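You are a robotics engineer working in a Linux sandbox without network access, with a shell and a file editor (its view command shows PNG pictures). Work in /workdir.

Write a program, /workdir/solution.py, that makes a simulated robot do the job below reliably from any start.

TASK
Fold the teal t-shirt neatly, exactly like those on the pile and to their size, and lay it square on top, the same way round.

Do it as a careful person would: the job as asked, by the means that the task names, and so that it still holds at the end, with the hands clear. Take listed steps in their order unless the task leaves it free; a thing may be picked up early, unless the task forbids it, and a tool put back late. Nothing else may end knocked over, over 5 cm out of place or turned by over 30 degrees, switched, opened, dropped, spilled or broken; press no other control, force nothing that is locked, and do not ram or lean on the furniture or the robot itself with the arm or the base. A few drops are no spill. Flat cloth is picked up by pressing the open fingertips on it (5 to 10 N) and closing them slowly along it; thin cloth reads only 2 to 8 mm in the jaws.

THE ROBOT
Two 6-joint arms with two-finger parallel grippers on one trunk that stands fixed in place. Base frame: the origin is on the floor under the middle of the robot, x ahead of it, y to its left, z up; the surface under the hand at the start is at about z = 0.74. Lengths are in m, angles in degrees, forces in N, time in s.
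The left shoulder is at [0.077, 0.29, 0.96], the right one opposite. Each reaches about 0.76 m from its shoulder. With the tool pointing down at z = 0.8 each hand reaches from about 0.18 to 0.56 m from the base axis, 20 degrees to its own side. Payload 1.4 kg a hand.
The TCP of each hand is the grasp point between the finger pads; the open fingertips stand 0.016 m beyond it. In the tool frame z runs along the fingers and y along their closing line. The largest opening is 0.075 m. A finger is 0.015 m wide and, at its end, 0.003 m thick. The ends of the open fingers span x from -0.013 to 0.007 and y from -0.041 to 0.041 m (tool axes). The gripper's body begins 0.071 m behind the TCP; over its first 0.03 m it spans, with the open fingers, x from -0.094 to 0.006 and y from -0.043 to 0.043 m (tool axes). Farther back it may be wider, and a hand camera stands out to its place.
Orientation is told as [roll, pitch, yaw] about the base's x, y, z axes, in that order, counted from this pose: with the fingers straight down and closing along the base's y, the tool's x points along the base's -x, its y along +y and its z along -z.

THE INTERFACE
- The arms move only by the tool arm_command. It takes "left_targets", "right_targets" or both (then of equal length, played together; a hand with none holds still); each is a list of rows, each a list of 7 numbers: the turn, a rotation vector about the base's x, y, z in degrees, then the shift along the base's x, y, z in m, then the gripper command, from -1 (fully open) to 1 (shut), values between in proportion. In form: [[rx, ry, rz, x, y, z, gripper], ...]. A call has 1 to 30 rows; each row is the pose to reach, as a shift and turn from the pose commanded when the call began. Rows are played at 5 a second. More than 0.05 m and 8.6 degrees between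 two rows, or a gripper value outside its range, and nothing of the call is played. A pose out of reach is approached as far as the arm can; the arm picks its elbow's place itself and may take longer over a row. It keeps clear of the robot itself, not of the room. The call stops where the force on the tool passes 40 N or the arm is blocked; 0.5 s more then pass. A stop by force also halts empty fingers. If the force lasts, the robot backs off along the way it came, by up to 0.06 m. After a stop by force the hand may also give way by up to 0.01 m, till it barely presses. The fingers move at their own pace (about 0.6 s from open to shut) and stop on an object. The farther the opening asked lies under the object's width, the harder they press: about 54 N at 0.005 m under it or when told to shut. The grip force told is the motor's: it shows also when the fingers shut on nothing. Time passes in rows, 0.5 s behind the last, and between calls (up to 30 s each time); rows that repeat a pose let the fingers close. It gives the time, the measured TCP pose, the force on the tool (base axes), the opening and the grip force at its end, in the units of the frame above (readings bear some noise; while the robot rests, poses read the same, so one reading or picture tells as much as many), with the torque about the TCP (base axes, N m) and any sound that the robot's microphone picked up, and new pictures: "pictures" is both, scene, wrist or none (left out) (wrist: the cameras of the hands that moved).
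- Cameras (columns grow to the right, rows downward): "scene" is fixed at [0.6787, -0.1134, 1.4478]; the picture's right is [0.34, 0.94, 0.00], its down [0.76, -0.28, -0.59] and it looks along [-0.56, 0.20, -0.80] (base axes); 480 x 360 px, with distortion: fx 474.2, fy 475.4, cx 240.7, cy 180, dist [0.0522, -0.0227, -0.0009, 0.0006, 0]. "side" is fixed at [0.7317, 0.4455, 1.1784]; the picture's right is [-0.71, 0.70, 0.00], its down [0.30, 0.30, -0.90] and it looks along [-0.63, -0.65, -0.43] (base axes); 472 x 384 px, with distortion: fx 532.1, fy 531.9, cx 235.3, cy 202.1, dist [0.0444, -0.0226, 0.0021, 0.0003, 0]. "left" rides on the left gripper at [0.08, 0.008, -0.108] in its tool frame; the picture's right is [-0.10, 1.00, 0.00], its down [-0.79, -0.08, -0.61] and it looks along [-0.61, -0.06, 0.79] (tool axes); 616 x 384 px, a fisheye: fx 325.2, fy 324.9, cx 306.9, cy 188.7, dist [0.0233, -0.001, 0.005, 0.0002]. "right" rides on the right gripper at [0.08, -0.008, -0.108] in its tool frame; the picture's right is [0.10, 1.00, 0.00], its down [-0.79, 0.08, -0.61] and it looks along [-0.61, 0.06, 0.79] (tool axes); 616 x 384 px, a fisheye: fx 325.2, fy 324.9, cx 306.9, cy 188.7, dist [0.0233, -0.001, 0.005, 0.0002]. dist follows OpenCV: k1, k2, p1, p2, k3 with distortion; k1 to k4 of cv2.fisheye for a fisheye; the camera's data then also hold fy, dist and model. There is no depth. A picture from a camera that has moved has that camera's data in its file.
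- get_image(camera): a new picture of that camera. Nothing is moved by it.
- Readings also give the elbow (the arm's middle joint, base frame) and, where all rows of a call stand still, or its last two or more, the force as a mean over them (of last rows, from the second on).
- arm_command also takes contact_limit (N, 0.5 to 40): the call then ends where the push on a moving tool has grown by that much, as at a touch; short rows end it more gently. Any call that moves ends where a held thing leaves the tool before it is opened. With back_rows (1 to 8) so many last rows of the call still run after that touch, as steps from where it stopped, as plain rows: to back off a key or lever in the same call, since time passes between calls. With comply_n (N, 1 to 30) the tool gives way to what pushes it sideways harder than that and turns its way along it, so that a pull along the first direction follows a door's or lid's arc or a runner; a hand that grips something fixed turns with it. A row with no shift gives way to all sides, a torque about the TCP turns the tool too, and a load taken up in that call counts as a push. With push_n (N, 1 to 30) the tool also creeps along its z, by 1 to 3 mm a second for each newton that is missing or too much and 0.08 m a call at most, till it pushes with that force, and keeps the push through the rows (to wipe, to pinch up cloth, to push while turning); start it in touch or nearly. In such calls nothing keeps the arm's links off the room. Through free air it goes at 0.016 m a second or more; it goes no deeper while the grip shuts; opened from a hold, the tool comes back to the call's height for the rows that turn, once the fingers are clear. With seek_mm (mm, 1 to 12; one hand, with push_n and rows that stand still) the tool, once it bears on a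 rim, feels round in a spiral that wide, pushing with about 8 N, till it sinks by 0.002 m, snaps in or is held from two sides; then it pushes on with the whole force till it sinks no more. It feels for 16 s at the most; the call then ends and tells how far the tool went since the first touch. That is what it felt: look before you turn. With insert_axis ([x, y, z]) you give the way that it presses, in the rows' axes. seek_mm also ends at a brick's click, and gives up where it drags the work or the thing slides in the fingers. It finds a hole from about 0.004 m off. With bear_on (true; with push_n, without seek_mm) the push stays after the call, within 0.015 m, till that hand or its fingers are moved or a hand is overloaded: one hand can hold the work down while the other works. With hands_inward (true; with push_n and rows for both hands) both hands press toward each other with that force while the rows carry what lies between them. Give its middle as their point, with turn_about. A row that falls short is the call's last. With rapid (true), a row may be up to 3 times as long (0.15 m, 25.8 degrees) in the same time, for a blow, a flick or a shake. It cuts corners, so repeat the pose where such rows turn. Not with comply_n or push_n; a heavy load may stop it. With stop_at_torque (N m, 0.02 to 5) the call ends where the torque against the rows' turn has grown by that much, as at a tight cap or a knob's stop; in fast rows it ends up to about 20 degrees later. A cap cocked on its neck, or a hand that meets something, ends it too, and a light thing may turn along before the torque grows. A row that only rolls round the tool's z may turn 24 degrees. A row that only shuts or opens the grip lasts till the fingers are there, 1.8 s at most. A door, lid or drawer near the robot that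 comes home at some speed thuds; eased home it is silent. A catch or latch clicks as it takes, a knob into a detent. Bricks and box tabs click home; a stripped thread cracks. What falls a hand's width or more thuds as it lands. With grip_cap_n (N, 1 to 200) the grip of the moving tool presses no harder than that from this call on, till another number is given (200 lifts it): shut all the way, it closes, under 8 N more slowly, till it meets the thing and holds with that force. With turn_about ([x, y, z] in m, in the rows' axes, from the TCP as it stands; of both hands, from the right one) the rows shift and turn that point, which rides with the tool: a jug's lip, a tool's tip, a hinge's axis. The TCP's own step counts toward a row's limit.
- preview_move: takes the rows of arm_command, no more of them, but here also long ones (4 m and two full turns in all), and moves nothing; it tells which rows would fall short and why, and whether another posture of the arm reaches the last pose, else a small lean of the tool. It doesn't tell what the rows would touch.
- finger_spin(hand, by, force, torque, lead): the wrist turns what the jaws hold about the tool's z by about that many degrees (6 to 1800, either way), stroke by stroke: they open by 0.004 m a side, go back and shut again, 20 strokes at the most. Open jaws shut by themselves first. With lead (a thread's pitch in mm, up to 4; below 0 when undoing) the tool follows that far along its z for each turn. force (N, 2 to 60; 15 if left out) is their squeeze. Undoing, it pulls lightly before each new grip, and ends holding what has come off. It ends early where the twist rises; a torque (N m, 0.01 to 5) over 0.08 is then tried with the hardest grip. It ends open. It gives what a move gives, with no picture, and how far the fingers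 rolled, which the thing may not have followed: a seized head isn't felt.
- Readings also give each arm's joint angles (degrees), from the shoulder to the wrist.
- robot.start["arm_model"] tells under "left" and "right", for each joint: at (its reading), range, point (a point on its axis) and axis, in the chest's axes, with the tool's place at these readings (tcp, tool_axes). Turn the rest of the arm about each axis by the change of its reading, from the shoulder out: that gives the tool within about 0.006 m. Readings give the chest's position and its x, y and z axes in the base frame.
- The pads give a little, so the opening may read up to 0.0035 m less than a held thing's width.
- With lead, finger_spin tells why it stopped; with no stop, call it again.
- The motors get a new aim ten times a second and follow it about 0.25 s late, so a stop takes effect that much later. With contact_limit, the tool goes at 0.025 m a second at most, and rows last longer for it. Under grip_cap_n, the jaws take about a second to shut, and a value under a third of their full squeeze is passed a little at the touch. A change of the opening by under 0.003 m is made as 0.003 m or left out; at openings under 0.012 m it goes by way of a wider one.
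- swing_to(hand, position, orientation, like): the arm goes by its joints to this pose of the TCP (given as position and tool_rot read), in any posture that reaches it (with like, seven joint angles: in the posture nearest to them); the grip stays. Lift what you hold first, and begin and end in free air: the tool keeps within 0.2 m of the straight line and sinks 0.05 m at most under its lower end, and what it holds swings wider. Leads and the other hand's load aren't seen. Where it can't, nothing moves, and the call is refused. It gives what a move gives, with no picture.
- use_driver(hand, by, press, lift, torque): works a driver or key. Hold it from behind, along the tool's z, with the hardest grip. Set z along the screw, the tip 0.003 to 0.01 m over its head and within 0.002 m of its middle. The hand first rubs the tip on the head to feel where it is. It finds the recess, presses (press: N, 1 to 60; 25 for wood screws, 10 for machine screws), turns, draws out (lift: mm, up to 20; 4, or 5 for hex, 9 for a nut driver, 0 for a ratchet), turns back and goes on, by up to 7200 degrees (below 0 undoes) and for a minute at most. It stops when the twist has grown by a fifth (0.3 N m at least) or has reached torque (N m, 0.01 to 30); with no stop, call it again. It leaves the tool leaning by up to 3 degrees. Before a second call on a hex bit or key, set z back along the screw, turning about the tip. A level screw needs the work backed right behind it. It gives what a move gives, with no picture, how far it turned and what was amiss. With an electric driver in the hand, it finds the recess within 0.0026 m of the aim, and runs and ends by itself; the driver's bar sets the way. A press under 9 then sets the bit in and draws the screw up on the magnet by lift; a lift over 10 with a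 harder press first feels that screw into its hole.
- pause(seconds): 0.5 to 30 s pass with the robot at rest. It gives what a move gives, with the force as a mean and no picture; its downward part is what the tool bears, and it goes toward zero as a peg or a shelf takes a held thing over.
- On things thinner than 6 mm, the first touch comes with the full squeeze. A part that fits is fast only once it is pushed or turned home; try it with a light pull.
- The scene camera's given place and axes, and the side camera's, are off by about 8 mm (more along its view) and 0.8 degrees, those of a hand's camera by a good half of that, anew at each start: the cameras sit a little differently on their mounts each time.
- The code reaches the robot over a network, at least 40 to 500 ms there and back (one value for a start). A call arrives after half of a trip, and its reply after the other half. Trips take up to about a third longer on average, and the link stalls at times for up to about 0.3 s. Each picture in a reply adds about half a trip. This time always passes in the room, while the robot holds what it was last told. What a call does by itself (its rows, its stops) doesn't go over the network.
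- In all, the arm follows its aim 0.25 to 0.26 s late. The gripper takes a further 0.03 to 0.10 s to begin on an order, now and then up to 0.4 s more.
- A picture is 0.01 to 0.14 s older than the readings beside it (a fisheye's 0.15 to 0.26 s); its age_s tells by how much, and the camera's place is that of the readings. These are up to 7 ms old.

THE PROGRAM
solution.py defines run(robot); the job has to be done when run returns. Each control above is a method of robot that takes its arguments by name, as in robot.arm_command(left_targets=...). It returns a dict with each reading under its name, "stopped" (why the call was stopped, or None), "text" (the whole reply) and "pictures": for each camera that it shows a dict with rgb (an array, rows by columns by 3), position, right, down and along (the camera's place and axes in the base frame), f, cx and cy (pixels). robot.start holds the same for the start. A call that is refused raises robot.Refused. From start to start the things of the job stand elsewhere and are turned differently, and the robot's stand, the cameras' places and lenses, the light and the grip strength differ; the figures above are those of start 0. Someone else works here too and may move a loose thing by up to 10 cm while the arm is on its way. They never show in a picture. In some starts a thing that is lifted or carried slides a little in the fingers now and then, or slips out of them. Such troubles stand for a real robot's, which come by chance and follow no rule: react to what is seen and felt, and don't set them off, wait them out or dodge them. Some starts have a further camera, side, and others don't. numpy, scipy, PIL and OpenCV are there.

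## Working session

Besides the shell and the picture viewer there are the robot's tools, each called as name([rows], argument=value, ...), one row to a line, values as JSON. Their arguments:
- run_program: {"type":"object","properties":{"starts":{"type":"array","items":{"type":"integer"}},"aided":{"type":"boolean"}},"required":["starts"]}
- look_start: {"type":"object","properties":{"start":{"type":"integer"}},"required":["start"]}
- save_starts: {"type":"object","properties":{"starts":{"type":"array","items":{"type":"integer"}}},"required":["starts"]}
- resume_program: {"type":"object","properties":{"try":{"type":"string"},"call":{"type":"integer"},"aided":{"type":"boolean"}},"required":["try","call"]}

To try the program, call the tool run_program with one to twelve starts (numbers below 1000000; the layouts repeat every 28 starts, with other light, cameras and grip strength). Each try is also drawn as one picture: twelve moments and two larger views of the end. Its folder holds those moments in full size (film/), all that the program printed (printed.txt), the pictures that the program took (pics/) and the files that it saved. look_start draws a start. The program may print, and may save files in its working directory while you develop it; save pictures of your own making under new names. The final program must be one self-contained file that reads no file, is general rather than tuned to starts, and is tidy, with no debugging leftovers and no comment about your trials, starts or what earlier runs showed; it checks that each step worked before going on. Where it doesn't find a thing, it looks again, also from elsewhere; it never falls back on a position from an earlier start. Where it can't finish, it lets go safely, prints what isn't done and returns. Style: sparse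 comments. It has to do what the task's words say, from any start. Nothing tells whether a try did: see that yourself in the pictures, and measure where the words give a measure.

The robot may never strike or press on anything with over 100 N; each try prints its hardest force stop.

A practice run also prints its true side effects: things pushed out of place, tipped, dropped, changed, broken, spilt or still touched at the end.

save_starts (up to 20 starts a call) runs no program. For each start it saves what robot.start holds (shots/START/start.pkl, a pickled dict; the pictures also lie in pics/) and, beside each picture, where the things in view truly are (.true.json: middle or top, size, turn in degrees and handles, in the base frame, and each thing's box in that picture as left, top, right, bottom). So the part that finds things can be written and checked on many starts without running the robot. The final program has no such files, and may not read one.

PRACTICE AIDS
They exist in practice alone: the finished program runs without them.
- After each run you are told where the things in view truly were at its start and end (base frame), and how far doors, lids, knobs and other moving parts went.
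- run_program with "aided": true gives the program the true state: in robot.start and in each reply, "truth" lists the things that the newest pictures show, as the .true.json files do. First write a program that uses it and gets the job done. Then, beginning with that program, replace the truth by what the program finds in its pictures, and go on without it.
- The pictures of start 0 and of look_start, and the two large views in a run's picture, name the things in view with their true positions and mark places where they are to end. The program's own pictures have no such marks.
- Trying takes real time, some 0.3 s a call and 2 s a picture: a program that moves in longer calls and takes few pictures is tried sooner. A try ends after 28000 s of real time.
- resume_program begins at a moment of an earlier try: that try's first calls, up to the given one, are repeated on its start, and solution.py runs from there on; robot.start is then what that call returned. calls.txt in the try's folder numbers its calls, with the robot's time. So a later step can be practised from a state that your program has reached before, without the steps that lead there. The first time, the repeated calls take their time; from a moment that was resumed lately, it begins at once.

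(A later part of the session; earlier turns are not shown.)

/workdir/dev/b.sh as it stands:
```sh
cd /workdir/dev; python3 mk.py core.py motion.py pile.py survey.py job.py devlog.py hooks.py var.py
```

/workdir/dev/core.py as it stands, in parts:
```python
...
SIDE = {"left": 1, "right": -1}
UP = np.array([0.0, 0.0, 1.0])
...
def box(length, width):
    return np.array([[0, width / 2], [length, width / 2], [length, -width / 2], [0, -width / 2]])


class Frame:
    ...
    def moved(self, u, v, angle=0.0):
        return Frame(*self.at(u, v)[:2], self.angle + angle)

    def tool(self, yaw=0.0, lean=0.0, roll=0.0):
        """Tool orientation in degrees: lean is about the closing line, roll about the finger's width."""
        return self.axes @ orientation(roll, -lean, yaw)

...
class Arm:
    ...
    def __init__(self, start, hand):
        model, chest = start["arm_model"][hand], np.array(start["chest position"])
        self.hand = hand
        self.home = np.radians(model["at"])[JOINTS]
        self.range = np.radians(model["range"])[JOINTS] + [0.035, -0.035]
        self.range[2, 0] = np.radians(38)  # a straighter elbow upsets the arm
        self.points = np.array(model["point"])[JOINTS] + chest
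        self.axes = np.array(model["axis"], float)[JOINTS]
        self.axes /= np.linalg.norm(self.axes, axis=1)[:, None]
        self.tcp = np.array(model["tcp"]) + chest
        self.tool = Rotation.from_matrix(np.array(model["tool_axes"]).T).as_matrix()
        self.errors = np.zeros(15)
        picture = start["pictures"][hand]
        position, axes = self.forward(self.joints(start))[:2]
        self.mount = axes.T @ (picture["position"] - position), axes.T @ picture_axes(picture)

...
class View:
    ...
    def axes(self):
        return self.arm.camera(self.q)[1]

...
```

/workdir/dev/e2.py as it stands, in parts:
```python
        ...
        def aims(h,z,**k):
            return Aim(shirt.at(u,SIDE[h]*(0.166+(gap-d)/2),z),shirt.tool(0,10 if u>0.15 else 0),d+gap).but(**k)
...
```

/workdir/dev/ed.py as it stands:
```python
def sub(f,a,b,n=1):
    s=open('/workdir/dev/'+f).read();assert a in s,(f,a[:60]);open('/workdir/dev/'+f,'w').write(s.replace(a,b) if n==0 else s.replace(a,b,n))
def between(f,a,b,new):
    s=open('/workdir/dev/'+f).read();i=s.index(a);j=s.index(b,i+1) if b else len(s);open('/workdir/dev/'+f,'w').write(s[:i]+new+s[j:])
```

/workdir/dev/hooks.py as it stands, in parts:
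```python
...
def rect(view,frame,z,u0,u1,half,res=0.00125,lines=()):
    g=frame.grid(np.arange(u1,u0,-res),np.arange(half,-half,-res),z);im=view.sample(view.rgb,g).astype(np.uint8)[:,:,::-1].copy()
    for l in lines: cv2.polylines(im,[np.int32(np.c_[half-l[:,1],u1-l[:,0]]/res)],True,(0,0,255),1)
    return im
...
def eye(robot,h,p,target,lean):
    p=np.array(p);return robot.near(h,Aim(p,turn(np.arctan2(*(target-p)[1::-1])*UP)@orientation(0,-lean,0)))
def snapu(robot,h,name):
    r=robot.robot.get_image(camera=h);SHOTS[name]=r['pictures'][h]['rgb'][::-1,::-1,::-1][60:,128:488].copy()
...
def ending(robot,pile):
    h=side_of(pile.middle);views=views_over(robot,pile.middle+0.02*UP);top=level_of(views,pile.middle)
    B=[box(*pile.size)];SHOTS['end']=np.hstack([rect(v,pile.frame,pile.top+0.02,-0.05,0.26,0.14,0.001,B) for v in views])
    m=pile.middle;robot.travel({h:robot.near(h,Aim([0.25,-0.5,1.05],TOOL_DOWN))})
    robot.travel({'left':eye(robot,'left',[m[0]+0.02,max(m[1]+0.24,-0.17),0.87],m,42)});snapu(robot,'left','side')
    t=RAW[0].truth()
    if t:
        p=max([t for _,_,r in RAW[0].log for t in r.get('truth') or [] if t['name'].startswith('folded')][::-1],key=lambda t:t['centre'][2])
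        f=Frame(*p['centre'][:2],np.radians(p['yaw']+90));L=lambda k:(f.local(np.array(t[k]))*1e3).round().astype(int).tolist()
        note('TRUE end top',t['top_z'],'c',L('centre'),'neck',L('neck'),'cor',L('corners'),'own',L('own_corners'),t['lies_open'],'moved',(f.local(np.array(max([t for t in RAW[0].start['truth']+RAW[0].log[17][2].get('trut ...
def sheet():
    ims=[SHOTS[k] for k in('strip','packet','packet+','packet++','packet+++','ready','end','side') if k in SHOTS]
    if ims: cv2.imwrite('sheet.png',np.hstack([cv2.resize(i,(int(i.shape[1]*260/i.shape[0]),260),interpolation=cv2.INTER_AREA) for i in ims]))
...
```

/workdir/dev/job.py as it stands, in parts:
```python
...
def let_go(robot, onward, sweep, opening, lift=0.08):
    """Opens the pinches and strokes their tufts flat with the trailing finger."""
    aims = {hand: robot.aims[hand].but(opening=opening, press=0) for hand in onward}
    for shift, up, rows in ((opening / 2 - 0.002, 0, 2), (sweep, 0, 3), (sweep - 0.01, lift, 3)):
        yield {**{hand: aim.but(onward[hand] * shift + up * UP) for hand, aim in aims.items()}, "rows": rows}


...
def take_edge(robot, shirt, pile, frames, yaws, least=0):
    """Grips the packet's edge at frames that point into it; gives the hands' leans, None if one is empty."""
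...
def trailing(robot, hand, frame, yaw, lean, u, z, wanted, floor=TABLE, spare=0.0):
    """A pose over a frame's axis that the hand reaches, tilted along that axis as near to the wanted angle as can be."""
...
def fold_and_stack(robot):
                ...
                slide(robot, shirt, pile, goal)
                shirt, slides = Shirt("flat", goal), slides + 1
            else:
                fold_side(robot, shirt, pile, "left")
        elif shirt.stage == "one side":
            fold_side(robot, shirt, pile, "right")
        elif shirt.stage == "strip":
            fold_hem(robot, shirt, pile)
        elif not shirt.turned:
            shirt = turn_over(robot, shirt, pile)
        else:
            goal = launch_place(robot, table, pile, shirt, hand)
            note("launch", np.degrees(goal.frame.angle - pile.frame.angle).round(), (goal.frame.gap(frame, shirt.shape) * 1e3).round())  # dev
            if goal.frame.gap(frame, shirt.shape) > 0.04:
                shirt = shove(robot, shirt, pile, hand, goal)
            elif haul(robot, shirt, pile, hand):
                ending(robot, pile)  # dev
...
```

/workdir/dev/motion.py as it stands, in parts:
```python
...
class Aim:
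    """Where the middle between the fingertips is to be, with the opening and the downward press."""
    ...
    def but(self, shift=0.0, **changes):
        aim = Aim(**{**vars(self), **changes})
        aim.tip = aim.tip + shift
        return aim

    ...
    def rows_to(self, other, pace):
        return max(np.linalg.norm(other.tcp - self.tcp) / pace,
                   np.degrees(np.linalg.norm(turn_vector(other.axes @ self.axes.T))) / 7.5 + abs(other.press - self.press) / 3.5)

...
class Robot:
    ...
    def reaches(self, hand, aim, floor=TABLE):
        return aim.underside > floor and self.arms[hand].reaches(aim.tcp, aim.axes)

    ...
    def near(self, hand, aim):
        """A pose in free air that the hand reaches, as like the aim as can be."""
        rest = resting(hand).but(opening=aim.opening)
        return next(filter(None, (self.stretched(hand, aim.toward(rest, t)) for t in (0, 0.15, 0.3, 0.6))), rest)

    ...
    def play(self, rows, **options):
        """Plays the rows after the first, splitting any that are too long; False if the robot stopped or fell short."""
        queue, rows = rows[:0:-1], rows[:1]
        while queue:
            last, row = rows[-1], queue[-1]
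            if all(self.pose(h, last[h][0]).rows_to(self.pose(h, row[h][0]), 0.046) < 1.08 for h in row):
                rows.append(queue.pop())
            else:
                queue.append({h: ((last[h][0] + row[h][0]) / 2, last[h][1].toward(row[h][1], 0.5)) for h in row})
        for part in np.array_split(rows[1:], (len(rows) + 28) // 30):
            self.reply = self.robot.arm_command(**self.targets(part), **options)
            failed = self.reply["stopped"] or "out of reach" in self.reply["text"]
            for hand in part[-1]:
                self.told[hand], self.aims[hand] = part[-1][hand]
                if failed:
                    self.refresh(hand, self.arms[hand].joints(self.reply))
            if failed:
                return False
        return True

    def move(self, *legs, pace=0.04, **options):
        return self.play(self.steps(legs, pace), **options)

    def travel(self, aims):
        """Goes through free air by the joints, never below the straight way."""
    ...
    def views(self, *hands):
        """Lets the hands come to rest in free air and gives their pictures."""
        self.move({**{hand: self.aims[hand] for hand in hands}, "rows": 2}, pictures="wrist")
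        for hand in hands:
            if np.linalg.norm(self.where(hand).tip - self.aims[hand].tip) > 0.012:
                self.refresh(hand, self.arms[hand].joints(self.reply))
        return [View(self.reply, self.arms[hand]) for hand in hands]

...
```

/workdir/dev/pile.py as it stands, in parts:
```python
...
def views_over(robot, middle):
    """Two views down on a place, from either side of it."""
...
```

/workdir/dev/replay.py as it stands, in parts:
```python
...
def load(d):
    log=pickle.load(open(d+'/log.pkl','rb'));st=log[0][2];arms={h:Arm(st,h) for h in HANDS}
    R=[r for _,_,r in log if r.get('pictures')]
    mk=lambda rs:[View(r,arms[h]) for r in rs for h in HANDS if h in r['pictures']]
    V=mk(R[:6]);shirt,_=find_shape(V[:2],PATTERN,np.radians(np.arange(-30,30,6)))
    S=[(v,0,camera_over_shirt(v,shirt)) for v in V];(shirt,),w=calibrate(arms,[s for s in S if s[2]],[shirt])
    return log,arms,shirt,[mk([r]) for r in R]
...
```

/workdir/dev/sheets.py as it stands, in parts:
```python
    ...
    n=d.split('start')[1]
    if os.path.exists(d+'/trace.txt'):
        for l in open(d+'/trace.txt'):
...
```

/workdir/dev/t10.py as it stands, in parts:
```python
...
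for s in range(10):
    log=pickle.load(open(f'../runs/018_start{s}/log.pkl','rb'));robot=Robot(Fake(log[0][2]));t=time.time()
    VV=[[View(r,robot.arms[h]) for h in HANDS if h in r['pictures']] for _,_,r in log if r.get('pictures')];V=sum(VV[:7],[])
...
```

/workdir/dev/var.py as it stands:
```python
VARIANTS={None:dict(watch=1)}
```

View /tmp/g.png

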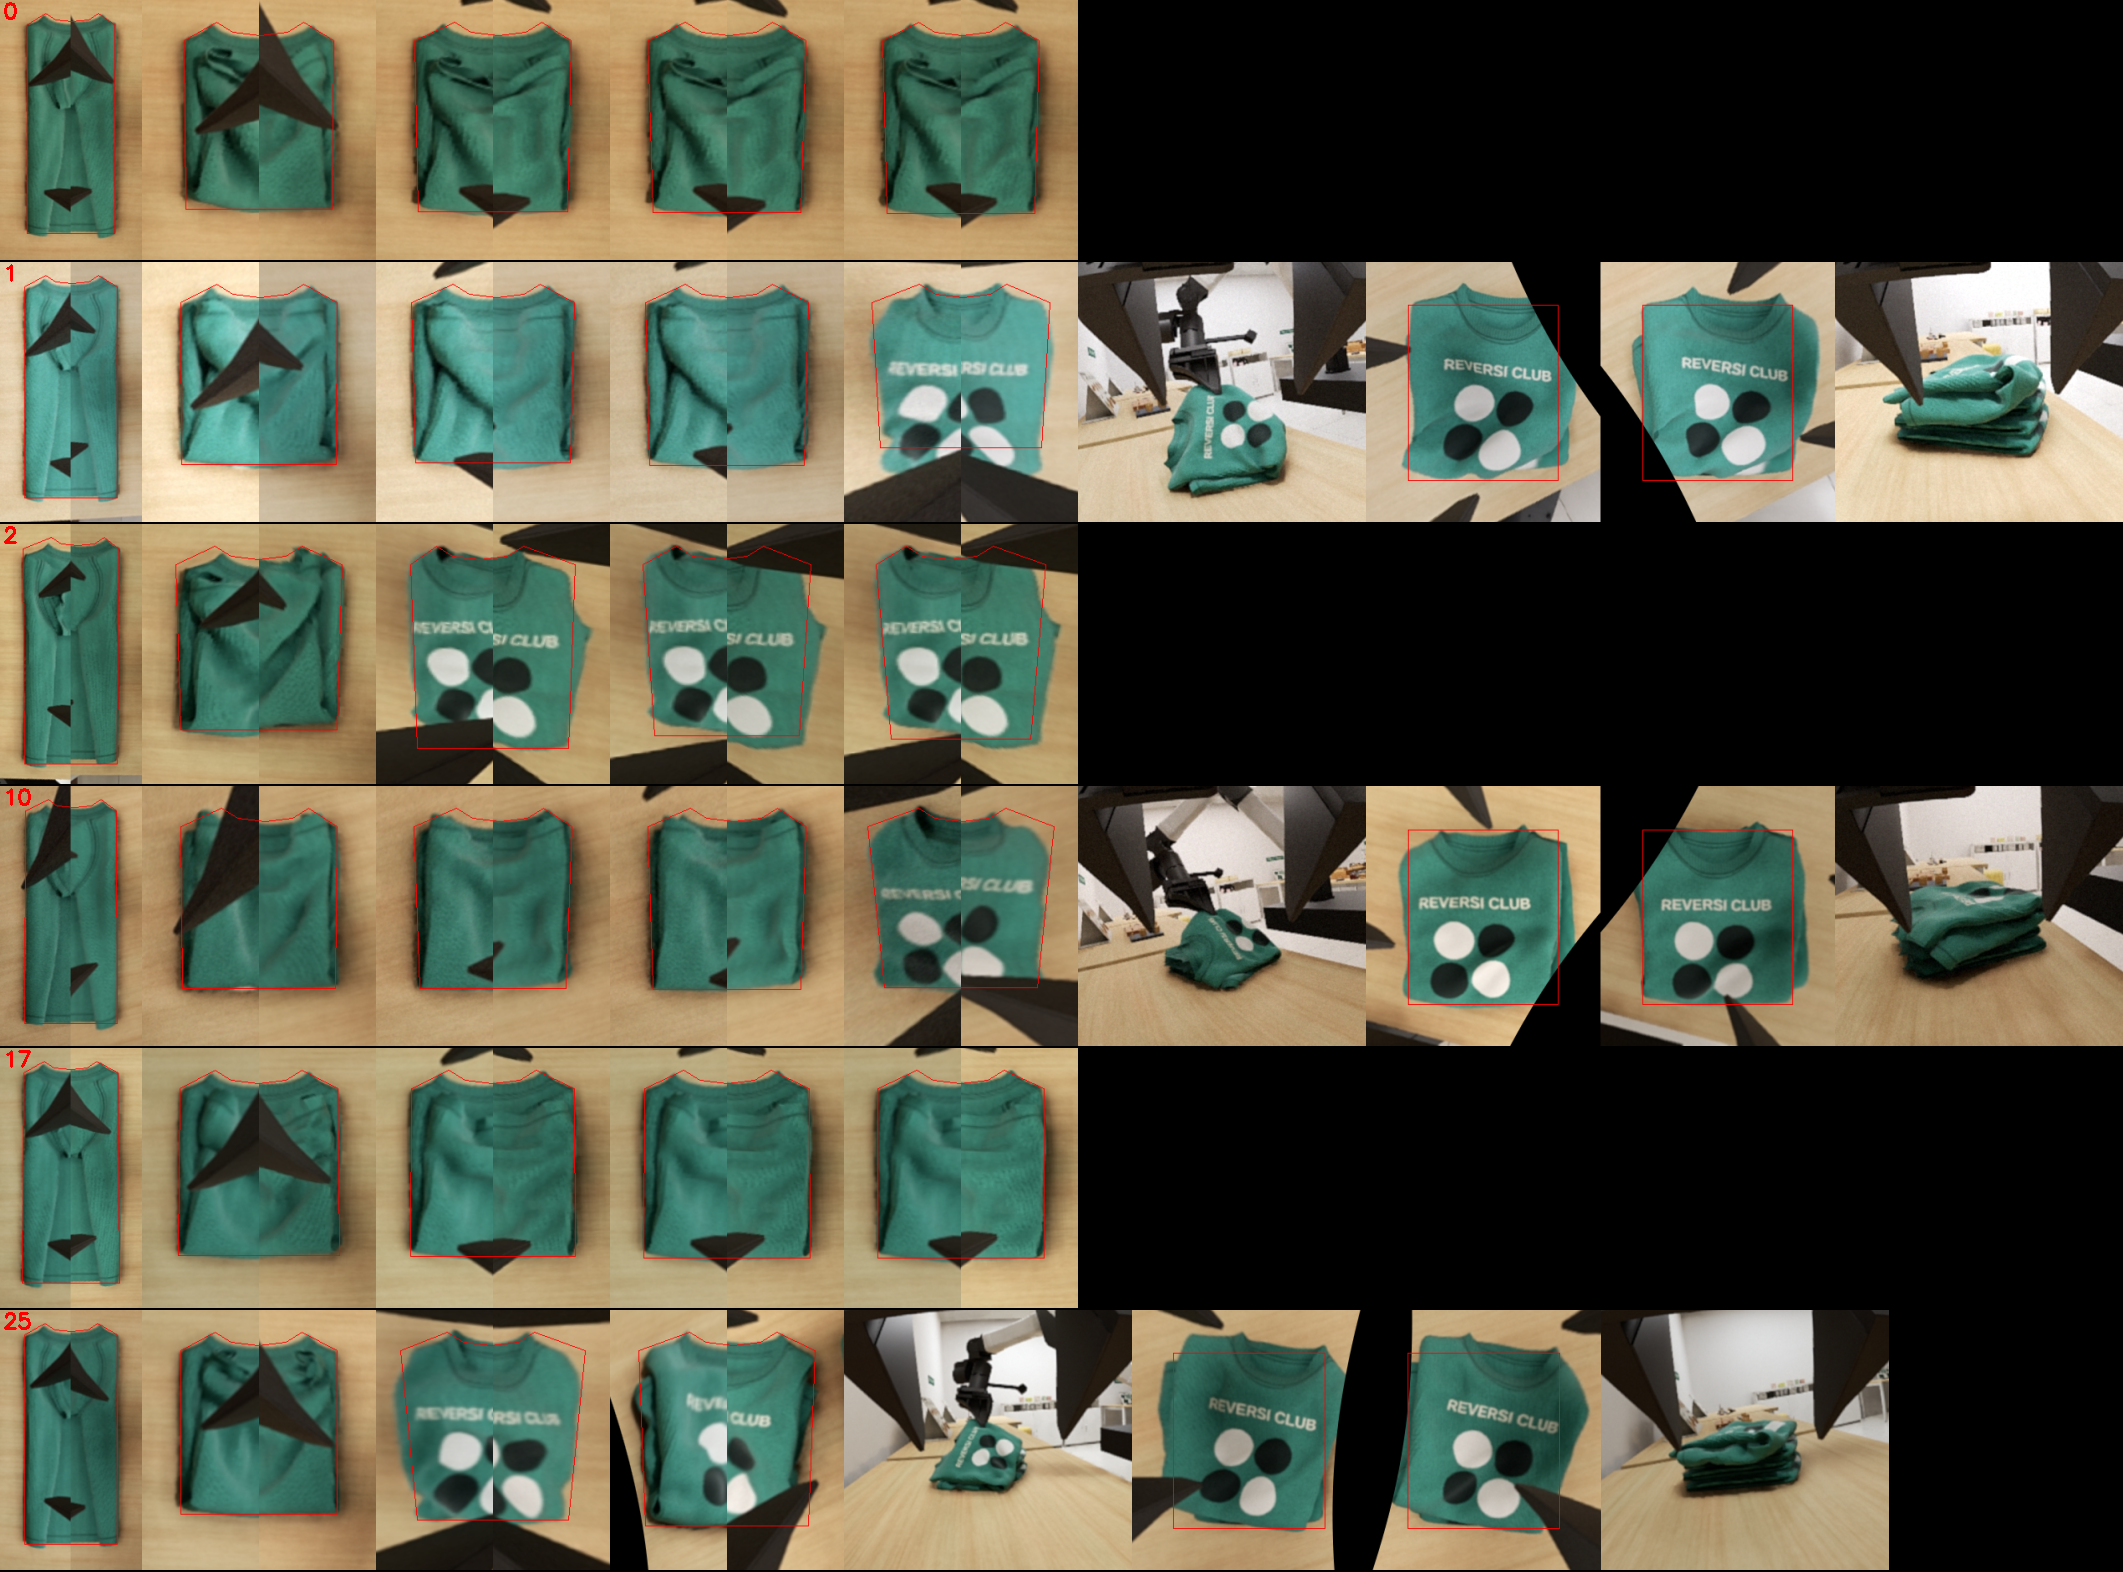

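```bash
cd /workdir/runs && grep -h "^> still" 023_start17/trace.txt | tr '\n' ' '; echo; grep -h "^> still" 023_start2/trace.txt | tr '\n' ' ';echo;  grep -h "^> ink" 023_*/trace.txt | tr '\n' ' '; cat > ../dev/raw.py <<'E'
import sys,re,pickle,cv2,numpy as np
# usage: raw.py run pattern starts... : wrist pictures of the call before the first line that matches
R,pat=sys.argv[1:3];rows=[]
for s in sys.argv[3:]:
    d=f'/workdir/runs/{R}_start{s}';L=pickle.load(open(d+'/log.pkl','rb'));n=0
    for l in open(d+'/trace.txt'):
        if l[0]=='#': n=int(l[1:].split()[0])
        if re.search(pat,l): break
    while not L[n][2].get('pictures'): n-=1
    P=L[n][2]['pictures'];ims=[P[h]['rgb'][:270,60:556,::-1] for h in('left','right') if h in P]
    r=np.ascontiguousarray(np.hstack(ims+[ims[0]*0]*(2-len(ims))));cv2.putText(r,s,(3,18),0,0.7,(0,0,255),2);rows.append(r)
if len(rows)%2: rows.append(rows[0]*0)
cv2.imwrite('/tmp/a.png',np.vstack([np.hstack(rows[i:i+2]) for i in range(0,len(rows),2)]))
E
python3 ../dev/raw.py 023 '^> launch' 0 1 2 10 17 25
```

```text
> still 376 376 > still 140 140 > still 144 144 > still 234 234 > still 75 75 > still 108 108 > still 94 94 > still 98 98 > still 89 89 > still 188 188 > still 173 178 > still 168 177 > still 167 177 > still 168 176 
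> still 628 628 > still 140 140 > still 139 140 > still 163 163 > still 62 62 
> ink 0.0 > ink 0.0 > ink 0.0 > ink 0.0 > ink 0.0 > ink 0.0 > ink 0.0 > ink 0.227 > ink 0.22 > ink 0.191 > ink 0.0 > ink 0.0 > ink 0.0 > ink 0.136 > ink 0.153 > ink 0.147 > ink 0.0 > ink 0.0 > ink 0.0 > ink 0.186 > ink 0.21 > ink 0.0 > ink 0.0 > ink 0.0 > ink 0.0 > ink 0.0 > ink 0.203 > ink 0.193 > ink 0.183 > ink 0.183 > ink 0.186 > ink 0.0 > ink 0.199 > ink 0.183 > ink 0.187 > ink 0.192 > ink 0.189 > ink 0.192 > ink 0.187 > ink 0.189 > ink 0.181 > ink 0.0 > ink 0.205 > ink 0.203 
```

View /tmp/a.png

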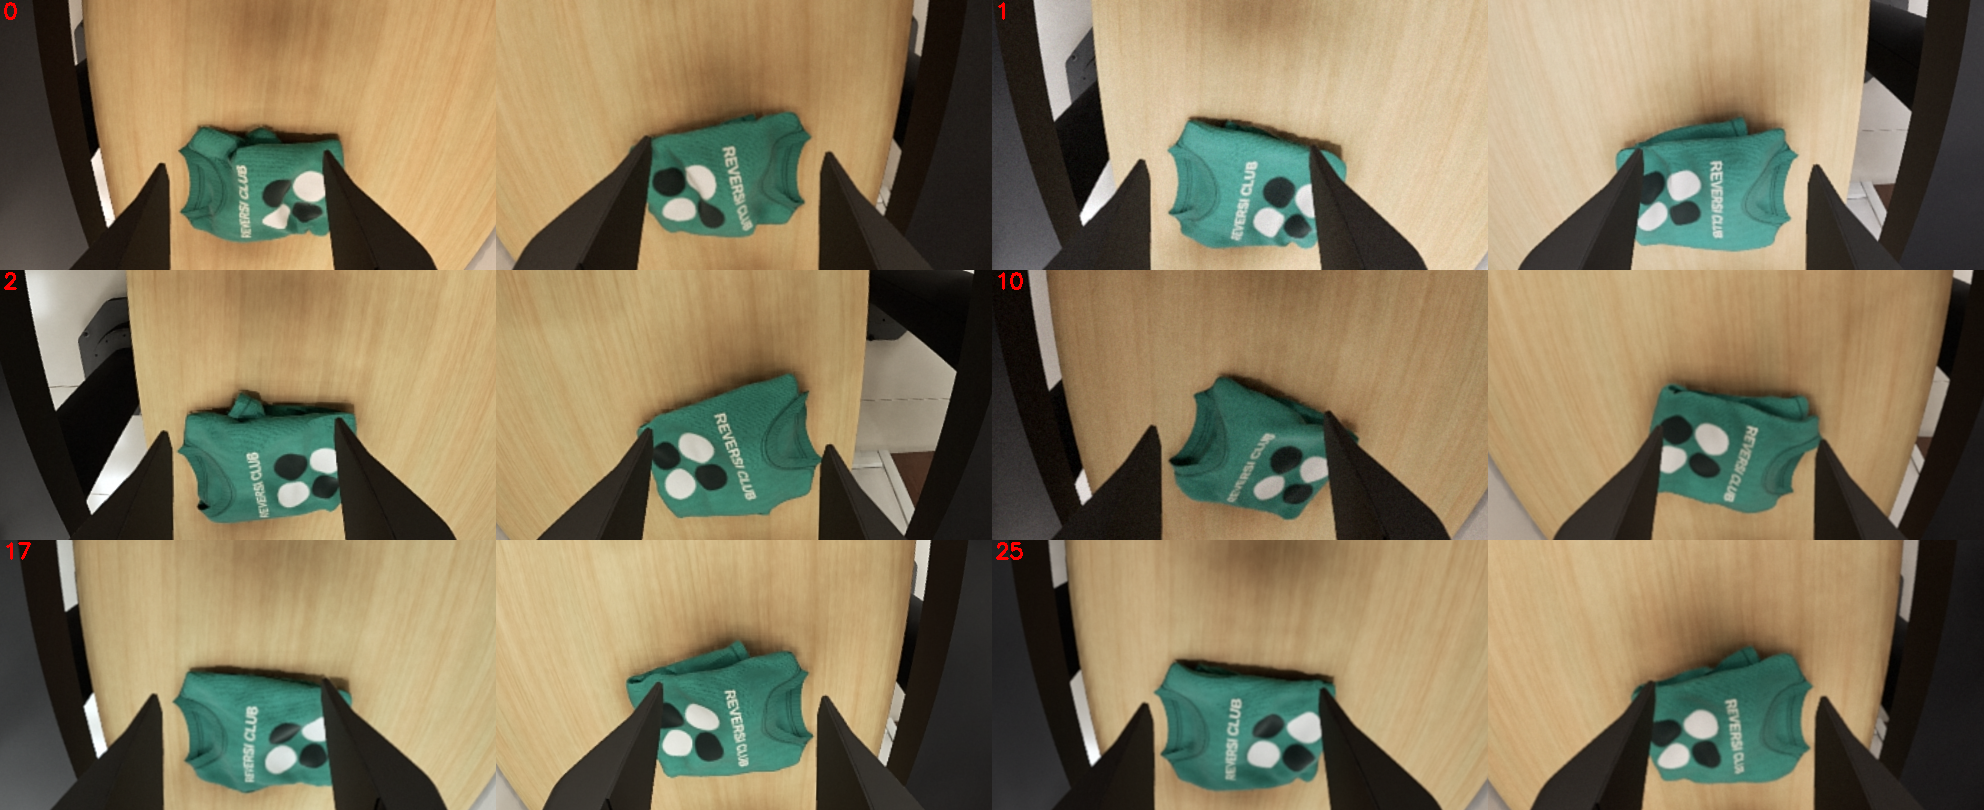

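```bash
cd /workdir/dev && cp job.py old/job_023.py && cat > alt.py <<'E'

def spread(robot, pile, hand, u, start, force):
    aim = next(a for a in (Aim(pile.frame.at(u, 0, pile.top + P.get("sz", 0.008)), pile.frame.tool(0, lean), start) for lean in range(0, 50, 3)) if robot.reaches(hand, a) and robot.reaches(hand, a.but(0.07 * UP)))
    robot.travel({hand: aim.but(0.07 * UP)})
    robot.move({hand: aim.but(0.02 * UP), "rows": 2}, {hand: aim.but(press=force), "rows": 3}, {}, {hand: aim.but(press=force, opening=0.075), "rows": 6}, {},
               {hand: aim.but(0.02 * UP, opening=0.075), "rows": 2}, {hand: aim.but(0.07 * UP, opening=0.075)})


def carry(robot, shirt, pile, hand):
    side, crease = SIDE[hand], shirt.sizes[0]
    frame, yaw = shirt.frame.moved(crease, 0), -90 * side
    leans = take_edge(robot, shirt, pile, {hand: frame}, {hand: yaw})
    if not leans:
        return False
    lean, over = leans[hand], P.get("os", 0)
    path = [trailing(robot, hand, pile.frame, -yaw, lean, u - over, pile.top + z, tilt, pile.top)
            for u, z, tilt in P.get("path", [(.28, .24, 10), (.26, .20, 10), (.20, .12, 25), (.13, .06, 30), (.07, .035, 30), (.01, .02, 30)])]
    grip, height = robot.aims[hand].but(press=0), path[0].tip[2] + 0.015
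    base = robot.arms[hand].points[0]
    inward = (base - grip.tip) * [1, 1, 0]
    upright = Aim(grip.tip, frame.tool(yaw, lean), 0)
    lifted = [robot.near(hand, upright.but(shift)) for shift in (0.13 * UP, (height - grip.tip[2]) * UP + 0.1 * inward / np.linalg.norm(inward))]
    between = (lifted[1].tip + path[0].tip) / 2
    between += (base - between) * [1, 1, 0] * max(0, 1 - 0.42 / np.linalg.norm((base - between)[:2]))
    turned = robot.near(hand, Aim(between, pile.frame.tool(0, lean), 0))
    robot.move({hand: grip.but(0.03 * UP), "rows": 2}, *[{hand: aim} for aim in lifted + [turned, path[0]]])
    if P.get("watch"):
        robot.travel({'left': eye(robot, 'left', [0.3, -0.1, 0.93], path[0].tip, 55)}); snapu(robot, 'left', 'ready')
    if P.get("rapid"):
        robot.move(*[{hand: aim} for aim in path[1:]], {}, pace=0.14, rapid=True)
    else:
        robot.move(*[{hand: aim} for aim in path[1:]], pace=0.049)
    u = pile.frame.axes[:, 0]
    if over:
        robot.move({hand: path[-1].but(over * u)}, pace=0.02)
    for _ in range(P.get("jig", 0)):
        robot.move(*[{hand: path[-1].but(s * 0.02 * u)} for s in (1, -1, 1, -1, 0)], pace=0.045)
    robot.move(*let_go(robot, {hand: -u}, 0.04, 0.035, 0.1))
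    if P.get("spread"):
        SHOTS['before'] = rect(views_over(robot, pile.middle + 0.02 * UP)[0], pile.frame, pile.top + 0.02, -0.05, 0.26, 0.14, 0.001, [box(*pile.size)])
        for at, start in P["spread"]:
            spread(robot, pile, hand, at, start, P.get("spf", 3))
    return True
E
python3 - <<'E'
from ed import *
sub('job.py','''        elif not shirt.turned:''','''        elif P.get("F"):  # dev
            if carry(robot, shirt, pile, hand):  # dev
                ending(robot, pile)  # dev
                break  # dev
        elif not shirt.turned:''')
sub('motion.py','0.046) < 1.08 for','0.046) < (3.1 if options.get("rapid") else 1.08) for')
sub('motion.py',')) / 7.5 + abs',')) / max(7.5, 150 * pace) + abs')
sub('hooks.py',"'ready','end'","'ready','before','end'")
sub('hooks.py',"SHOTS['end']=np.hstack([rect(v,pile.frame,pile.top+0.02,-0.05,0.26,0.14,0.001,B) for v in views])","SHOTS['end']=np.hstack([rect(v,pile.frame,pile.top+0.02,-0.05,0.26,0.14,0.001,B) for v in views[:P.get('nv',1)]])")
sub('hooks.py',"for k in('strip','packet',","for k in P.get('show') or ('strip','packet',")
sub('b.sh','job.py','job.py alt.py')
V={None:dict(F=1,watch=1,rho=10,deep=.9,show=('packet','ready','before','end','side'))}
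for s,v in zip([45,73,101,129,157,185,213,241,269,297],[dict(rapid=1),dict(rapid=1),dict(os=.05),dict(os=.05),dict(jig=2),dict(jig=2),dict(spread=[(.16,.01),(.1,.01)]),dict(spread=[(.16,.01),(.1,.01)]),dict(spread=[(.16,.035),(.16,.035),(.1,.035)]),dict(spread=[(.16,.035),(.16,.035),(.1,.035)])]): V[s]=v
open('var.py','w').write('VARIANTS=%r\n'%V)
E
./b.sh
```

```text
40 keys
```

run_program(starts=[45,73,101,129,157,185,213,241,269,297], aided=true)

```text
start 45: the program ran to its end; ended at 170 s after 62 calls; force stops 0; side effects: none; picture: runs/024_start45/film.png
truly, at the start (base frame, m): teal t-shirt middle [0.448, 0.002, 0.742], its own corners (two of the hem, then the upper outer ends) [[0.203, -0.143, 0.742], [0.232, 0.189, 0.742], [0.585, 0.243, 0.743], [0.54, -0.259, 0.743]], the middle of its top edge [0.65, -0.016, 0.742], 100% lying open; folded teal t-shirt middle [0.407, -0.444, 0.792], turned -76.0 degrees; folded teal t-shirt middle [0.419, -0.44, 0.771], turned -75.0 degrees; folded teal t-shirt middle [0.412, -0.434, 0.75], turned -77.0 degrees
truly, at the end (base frame, m): teal t-shirt middle [0.388, -0.46, 0.819], its own corners (two of the hem, then the upper outer ends) [[0.469, -0.37, 0.816], [0.46, -0.482, 0.82], [0.422, -0.44, 0.824], [0.447, -0.499, 0.824]], the middle of its top edge [0.496, -0.44, 0.811], 26% lying open; folded teal t-shirt middle [0.407, -0.444, 0.792], turned -76.0 degrees; folded teal t-shirt middle [0.419, -0.44, 0.771], turned -75.0 degrees; folded teal t-shirt middle [0.412, -0.434, 0.75], turned -77.0 degrees

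start 73: the program ran to its end; ended at 156 s after 62 calls; force stops 0; side effects: none; picture: runs/024_start73/film.png
truly, at the start (base frame, m): teal t-shirt middle [0.448, 0.002, 0.742], its own corners (two of the hem, then the upper outer ends) [[0.203, -0.143, 0.742], [0.232, 0.189, 0.742], [0.585, 0.243, 0.743], [0.54, -0.259, 0.743]], the middle of its top edge [0.65, -0.016, 0.742], 100% lying open; folded teal t-shirt middle [0.407, -0.444, 0.792], turned -76.0 degrees; folded teal t-shirt middle [0.419, -0.44, 0.771], turned -75.0 degrees; folded teal t-shirt middle [0.412, -0.434, 0.75], turned -77.0 degrees
truly, at the end (base frame, m): teal t-shirt middle [0.388, -0.447, 0.821], its own corners (two of the hem, then the upper outer ends) [[0.445, -0.359, 0.804], [0.485, -0.48, 0.809], [0.417, -0.409, 0.817], [0.45, -0.472, 0.816]], the middle of its top edge [0.481, -0.396, 0.804], 24% lying open; folded teal t-shirt middle [0.407, -0.444, 0.792], turned -76.0 degrees; folded teal t-shirt middle [0.419, -0.44, 0.771], turned -75.0 degrees; folded teal t-shirt middle [0.412, -0.434, 0.75], turned -77.0 degrees

start 101: the program ran to its end; ended at 167 s after 63 calls; force stops 0; side effects: none; picture: runs/024_start101/film.png
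truly, at the start (base frame, m): teal t-shirt middle [0.448, 0.002, 0.742], its own corners (two of the hem, then the upper outer ends) [[0.203, -0.143, 0.742], [0.232, 0.189, 0.742], [0.585, 0.243, 0.743], [0.54, -0.259, 0.743]], the middle of its top edge [0.65, -0.016, 0.742], 100% lying open; folded teal t-shirt middle [0.407, -0.444, 0.792], turned -76.0 degrees; folded teal t-shirt middle [0.419, -0.44, 0.771], turned -75.0 degrees; folded teal t-shirt middle [0.412, -0.434, 0.75], turned -77.0 degrees
truly, at the end (base frame, m): teal t-shirt middle [0.347, -0.46, 0.812], its own corners (two of the hem, then the upper outer ends) [[0.39, -0.399, 0.815], [0.43, -0.502, 0.818], [0.386, -0.414, 0.819], [0.397, -0.495, 0.827]], the middle of its top edge [0.451, -0.426, 0.821], 24% lying open; folded teal t-shirt middle [0.419, -0.442, 0.792], turned -77.0 degrees; folded teal t-shirt middle [0.419, -0.44, 0.771], turned -75.0 degrees; folded teal t-shirt middle [0.412, -0.434, 0.75], turned -77.0 degrees

start 129: the program ran to its end; ended at 160 s after 63 calls; force stops 0; side effects: none; picture: runs/024_start129/film.png
truly, at the start (base frame, m): teal t-shirt middle [0.448, 0.002, 0.742], its own corners (two of the hem, then the upper outer ends) [[0.203, -0.143, 0.742], [0.232, 0.189, 0.742], [0.585, 0.243, 0.743], [0.54, -0.259, 0.743]], the middle of its top edge [0.65, -0.016, 0.742], 100% lying open; folded teal t-shirt middle [0.407, -0.444, 0.792], turned -76.0 degrees; folded teal t-shirt middle [0.419, -0.44, 0.771], turned -75.0 degrees; folded teal t-shirt middle [0.412, -0.434, 0.75], turned -77.0 degrees
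truly, at the end (base frame, m): teal t-shirt middle [0.351, -0.46, 0.819], its own corners (two of the hem, then the upper outer ends) [[0.403, -0.402, 0.81], [0.423, -0.493, 0.805], [0.39, -0.454, 0.823], [0.403, -0.493, 0.836]], the middle of its top edge [0.446, -0.45, 0.807], 24% lying open; folded teal t-shirt middle [0.415, -0.442, 0.792], turned -76.0 degrees; folded teal t-shirt middle [0.419, -0.44, 0.771], turned -75.0 degrees; folded teal t-shirt middle [0.412, -0.434, 0.75], turned -77.0 degrees

start 157: the program ran to its end; ended at 187 s after 64 calls; force stops 0; side effects: none; picture: runs/024_start157/film.png
truly, at the start (base frame, m): teal t-shirt middle [0.448, 0.002, 0.742], its own corners (two of the hem, then the upper outer ends) [[0.203, -0.143, 0.742], [0.232, 0.189, 0.742], [0.585, 0.243, 0.743], [0.54, -0.259, 0.743]], the middle of its top edge [0.65, -0.016, 0.742], 100% lying open; folded teal t-shirt middle [0.407, -0.444, 0.792], turned -76.0 degrees; folded teal t-shirt middle [0.419, -0.44, 0.771], turned -75.0 degrees; folded teal t-shirt middle [0.412, -0.434, 0.75], turned -77.0 degrees
truly, at the end (base frame, m): teal t-shirt middle [0.371, -0.454, 0.819], its own corners (two of the hem, then the upper outer ends) [[0.456, -0.377, 0.813], [0.436, -0.479, 0.804], [0.415, -0.435, 0.82], [0.436, -0.488, 0.822]], the middle of its top edge [0.484, -0.435, 0.804], 25% lying open; folded teal t-shirt middle [0.407, -0.444, 0.792], turned -76.0 degrees; folded teal t-shirt middle [0.419, -0.44, 0.771], turned -75.0 degrees; folded teal t-shirt middle [0.412, -0.434, 0.75], turned -77.0 degrees

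start 185: the program ran to its end; ended at 168 s after 64 calls; force stops 0; side effects: none; picture: runs/024_start185/film.png
truly, at the start (base frame, m): teal t-shirt middle [0.448, 0.002, 0.742], its own corners (two of the hem, then the upper outer ends) [[0.203, -0.143, 0.742], [0.232, 0.189, 0.742], [0.585, 0.243, 0.743], [0.54, -0.259, 0.743]], the middle of its top edge [0.65, -0.016, 0.742], 100% lying open; folded teal t-shirt middle [0.407, -0.444, 0.792], turned -76.0 degrees; folded teal t-shirt middle [0.419, -0.44, 0.771], turned -75.0 degrees; folded teal t-shirt middle [0.412, -0.434, 0.75], turned -77.0 degrees
truly, at the end (base frame, m): teal t-shirt middle [0.397, -0.449, 0.823], its own corners (two of the hem, then the upper outer ends) [[0.427, -0.434, 0.83], [0.448, -0.473, 0.818], [0.462, -0.404, 0.807], [0.484, -0.439, 0.803]], the middle of its top edge [0.498, -0.454, 0.807], 26% lying open; folded teal t-shirt middle [0.407, -0.444, 0.792], turned -76.0 degrees; folded teal t-shirt middle [0.419, -0.44, 0.771], turned -75.0 degrees; folded teal t-shirt middle [0.412, -0.434, 0.75], turned -77.0 degrees

start 213: the program ran to its end; ended at 180 s after 70 calls; force stops 0; side effects: none; picture: runs/024_start213/film.png
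truly, at the start (base frame, m): teal t-shirt middle [0.448, 0.002, 0.742], its own corners (two of the hem, then the upper outer ends) [[0.203, -0.143, 0.742], [0.232, 0.189, 0.742], [0.585, 0.243, 0.743], [0.54, -0.259, 0.743]], the middle of its top edge [0.65, -0.016, 0.742], 100% lying open; folded teal t-shirt middle [0.407, -0.444, 0.792], turned -76.0 degrees; folded teal t-shirt middle [0.419, -0.44, 0.771], turned -75.0 degrees; folded teal t-shirt middle [0.412, -0.434, 0.75], turned -77.0 degrees
truly, at the end (base frame, m): teal t-shirt middle [0.407, -0.448, 0.818], its own corners (two of the hem, then the upper outer ends) [[0.453, -0.414, 0.811], [0.452, -0.472, 0.816], [0.464, -0.407, 0.812], [0.485, -0.449, 0.803]], the middle of its top edge [0.501, -0.474, 0.814], 25% lying open; folded teal t-shirt middle [0.407, -0.444, 0.792], turned -76.0 degrees; folded teal t-shirt middle [0.419, -0.44, 0.771], turned -75.0 degrees; folded teal t-shirt middle [0.412, -0.434, 0.75], turned -77.0 degrees

start 241: the program ran to its end; ended at 200 s after 70 calls; force stops 0; side effects: none; picture: runs/024_start241/film.png
truly, at the start (base frame, m): teal t-shirt middle [0.448, 0.002, 0.742], its own corners (two of the hem, then the upper outer ends) [[0.203, -0.143, 0.742], [0.232, 0.189, 0.742], [0.585, 0.243, 0.743], [0.54, -0.259, 0.743]], the middle of its top edge [0.65, -0.016, 0.742], 100% lying open; folded teal t-shirt middle [0.407, -0.444, 0.792], turned -76.0 degrees; folded teal t-shirt middle [0.419, -0.44, 0.771], turned -75.0 degrees; folded teal t-shirt middle [0.412, -0.434, 0.75], turned -77.0 degrees
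truly, at the end (base frame, m): teal t-shirt middle [0.385, -0.443, 0.817], its own corners (two of the hem, then the upper outer ends) [[0.43, -0.368, 0.823], [0.478, -0.501, 0.821], [0.415, -0.412, 0.822], [0.44, -0.476, 0.82]], the middle of its top edge [0.486, -0.426, 0.804], 27% lying open; folded teal t-shirt middle [0.407, -0.444, 0.792], turned -76.0 degrees; folded teal t-shirt middle [0.419, -0.44, 0.771], turned -75.0 degrees; folded teal t-shirt middle [0.412, -0.434, 0.75], turned -77.0 degrees

start 269: the program ran to its end; ended at 202 s after 72 calls; force stops 0; side effects: none; picture: runs/024_start269/film.png
truly, at the start (base frame, m): teal t-shirt middle [0.448, 0.002, 0.742], its own corners (two of the hem, then the upper outer ends) [[0.203, -0.143, 0.742], [0.232, 0.189, 0.742], [0.585, 0.243, 0.743], [0.54, -0.259, 0.743]], the middle of its top edge [0.65, -0.016, 0.742], 100% lying open; folded teal t-shirt middle [0.407, -0.444, 0.792], turned -76.0 degrees; folded teal t-shirt middle [0.419, -0.44, 0.771], turned -75.0 degrees; folded teal t-shirt middle [0.412, -0.434, 0.75], turned -77.0 degrees
truly, at the end (base frame, m): teal t-shirt middle [0.382, -0.445, 0.817], its own corners (two of the hem, then the upper outer ends) [[0.451, -0.354, 0.809], [0.432, -0.493, 0.815], [0.423, -0.429, 0.815], [0.426, -0.488, 0.814]], the middle of its top edge [0.495, -0.426, 0.808], 27% lying open; folded teal t-shirt middle [0.407, -0.444, 0.792], turned -76.0 degrees; folded teal t-shirt middle [0.419, -0.44, 0.771], turned -75.0 degrees; folded teal t-shirt middle [0.412, -0.434, 0.75], turned -77.0 degrees

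start 297: the program ran to its end; ended at 214 s after 72 calls; force stops 0; side effects: none; picture: runs/024_start297/film.png
truly, at the start (base frame, m): teal t-shirt middle [0.448, 0.002, 0.742], its own corners (two of the hem, then the upper outer ends) [[0.203, -0.143, 0.742], [0.232, 0.189, 0.742], [0.585, 0.243, 0.743], [0.54, -0.259, 0.743]], the middle of its top edge [0.65, -0.016, 0.742], 100% lying open; folded teal t-shirt middle [0.407, -0.444, 0.792], turned -76.0 degrees; folded teal t-shirt middle [0.419, -0.44, 0.771], turned -75.0 degrees; folded teal t-shirt middle [0.412, -0.434, 0.75], turned -77.0 degrees
truly, at the end (base frame, m): teal t-shirt middle [0.4, -0.446, 0.818], its own corners (two of the hem, then the upper outer ends) [[0.43, -0.41, 0.812], [0.437, -0.475, 0.815], [0.452, -0.424, 0.809], [0.467, -0.464, 0.803]], the middle of its top edge [0.504, -0.462, 0.808], 26% lying open; folded teal t-shirt middle [0.407, -0.444, 0.792], turned -76.0 degrees; folded teal t-shirt middle [0.419, -0.44, 0.771], turned -75.0 degrees; folded teal t-shirt middle [0.412, -0.434, 0.75], turned -77.0 degrees
```

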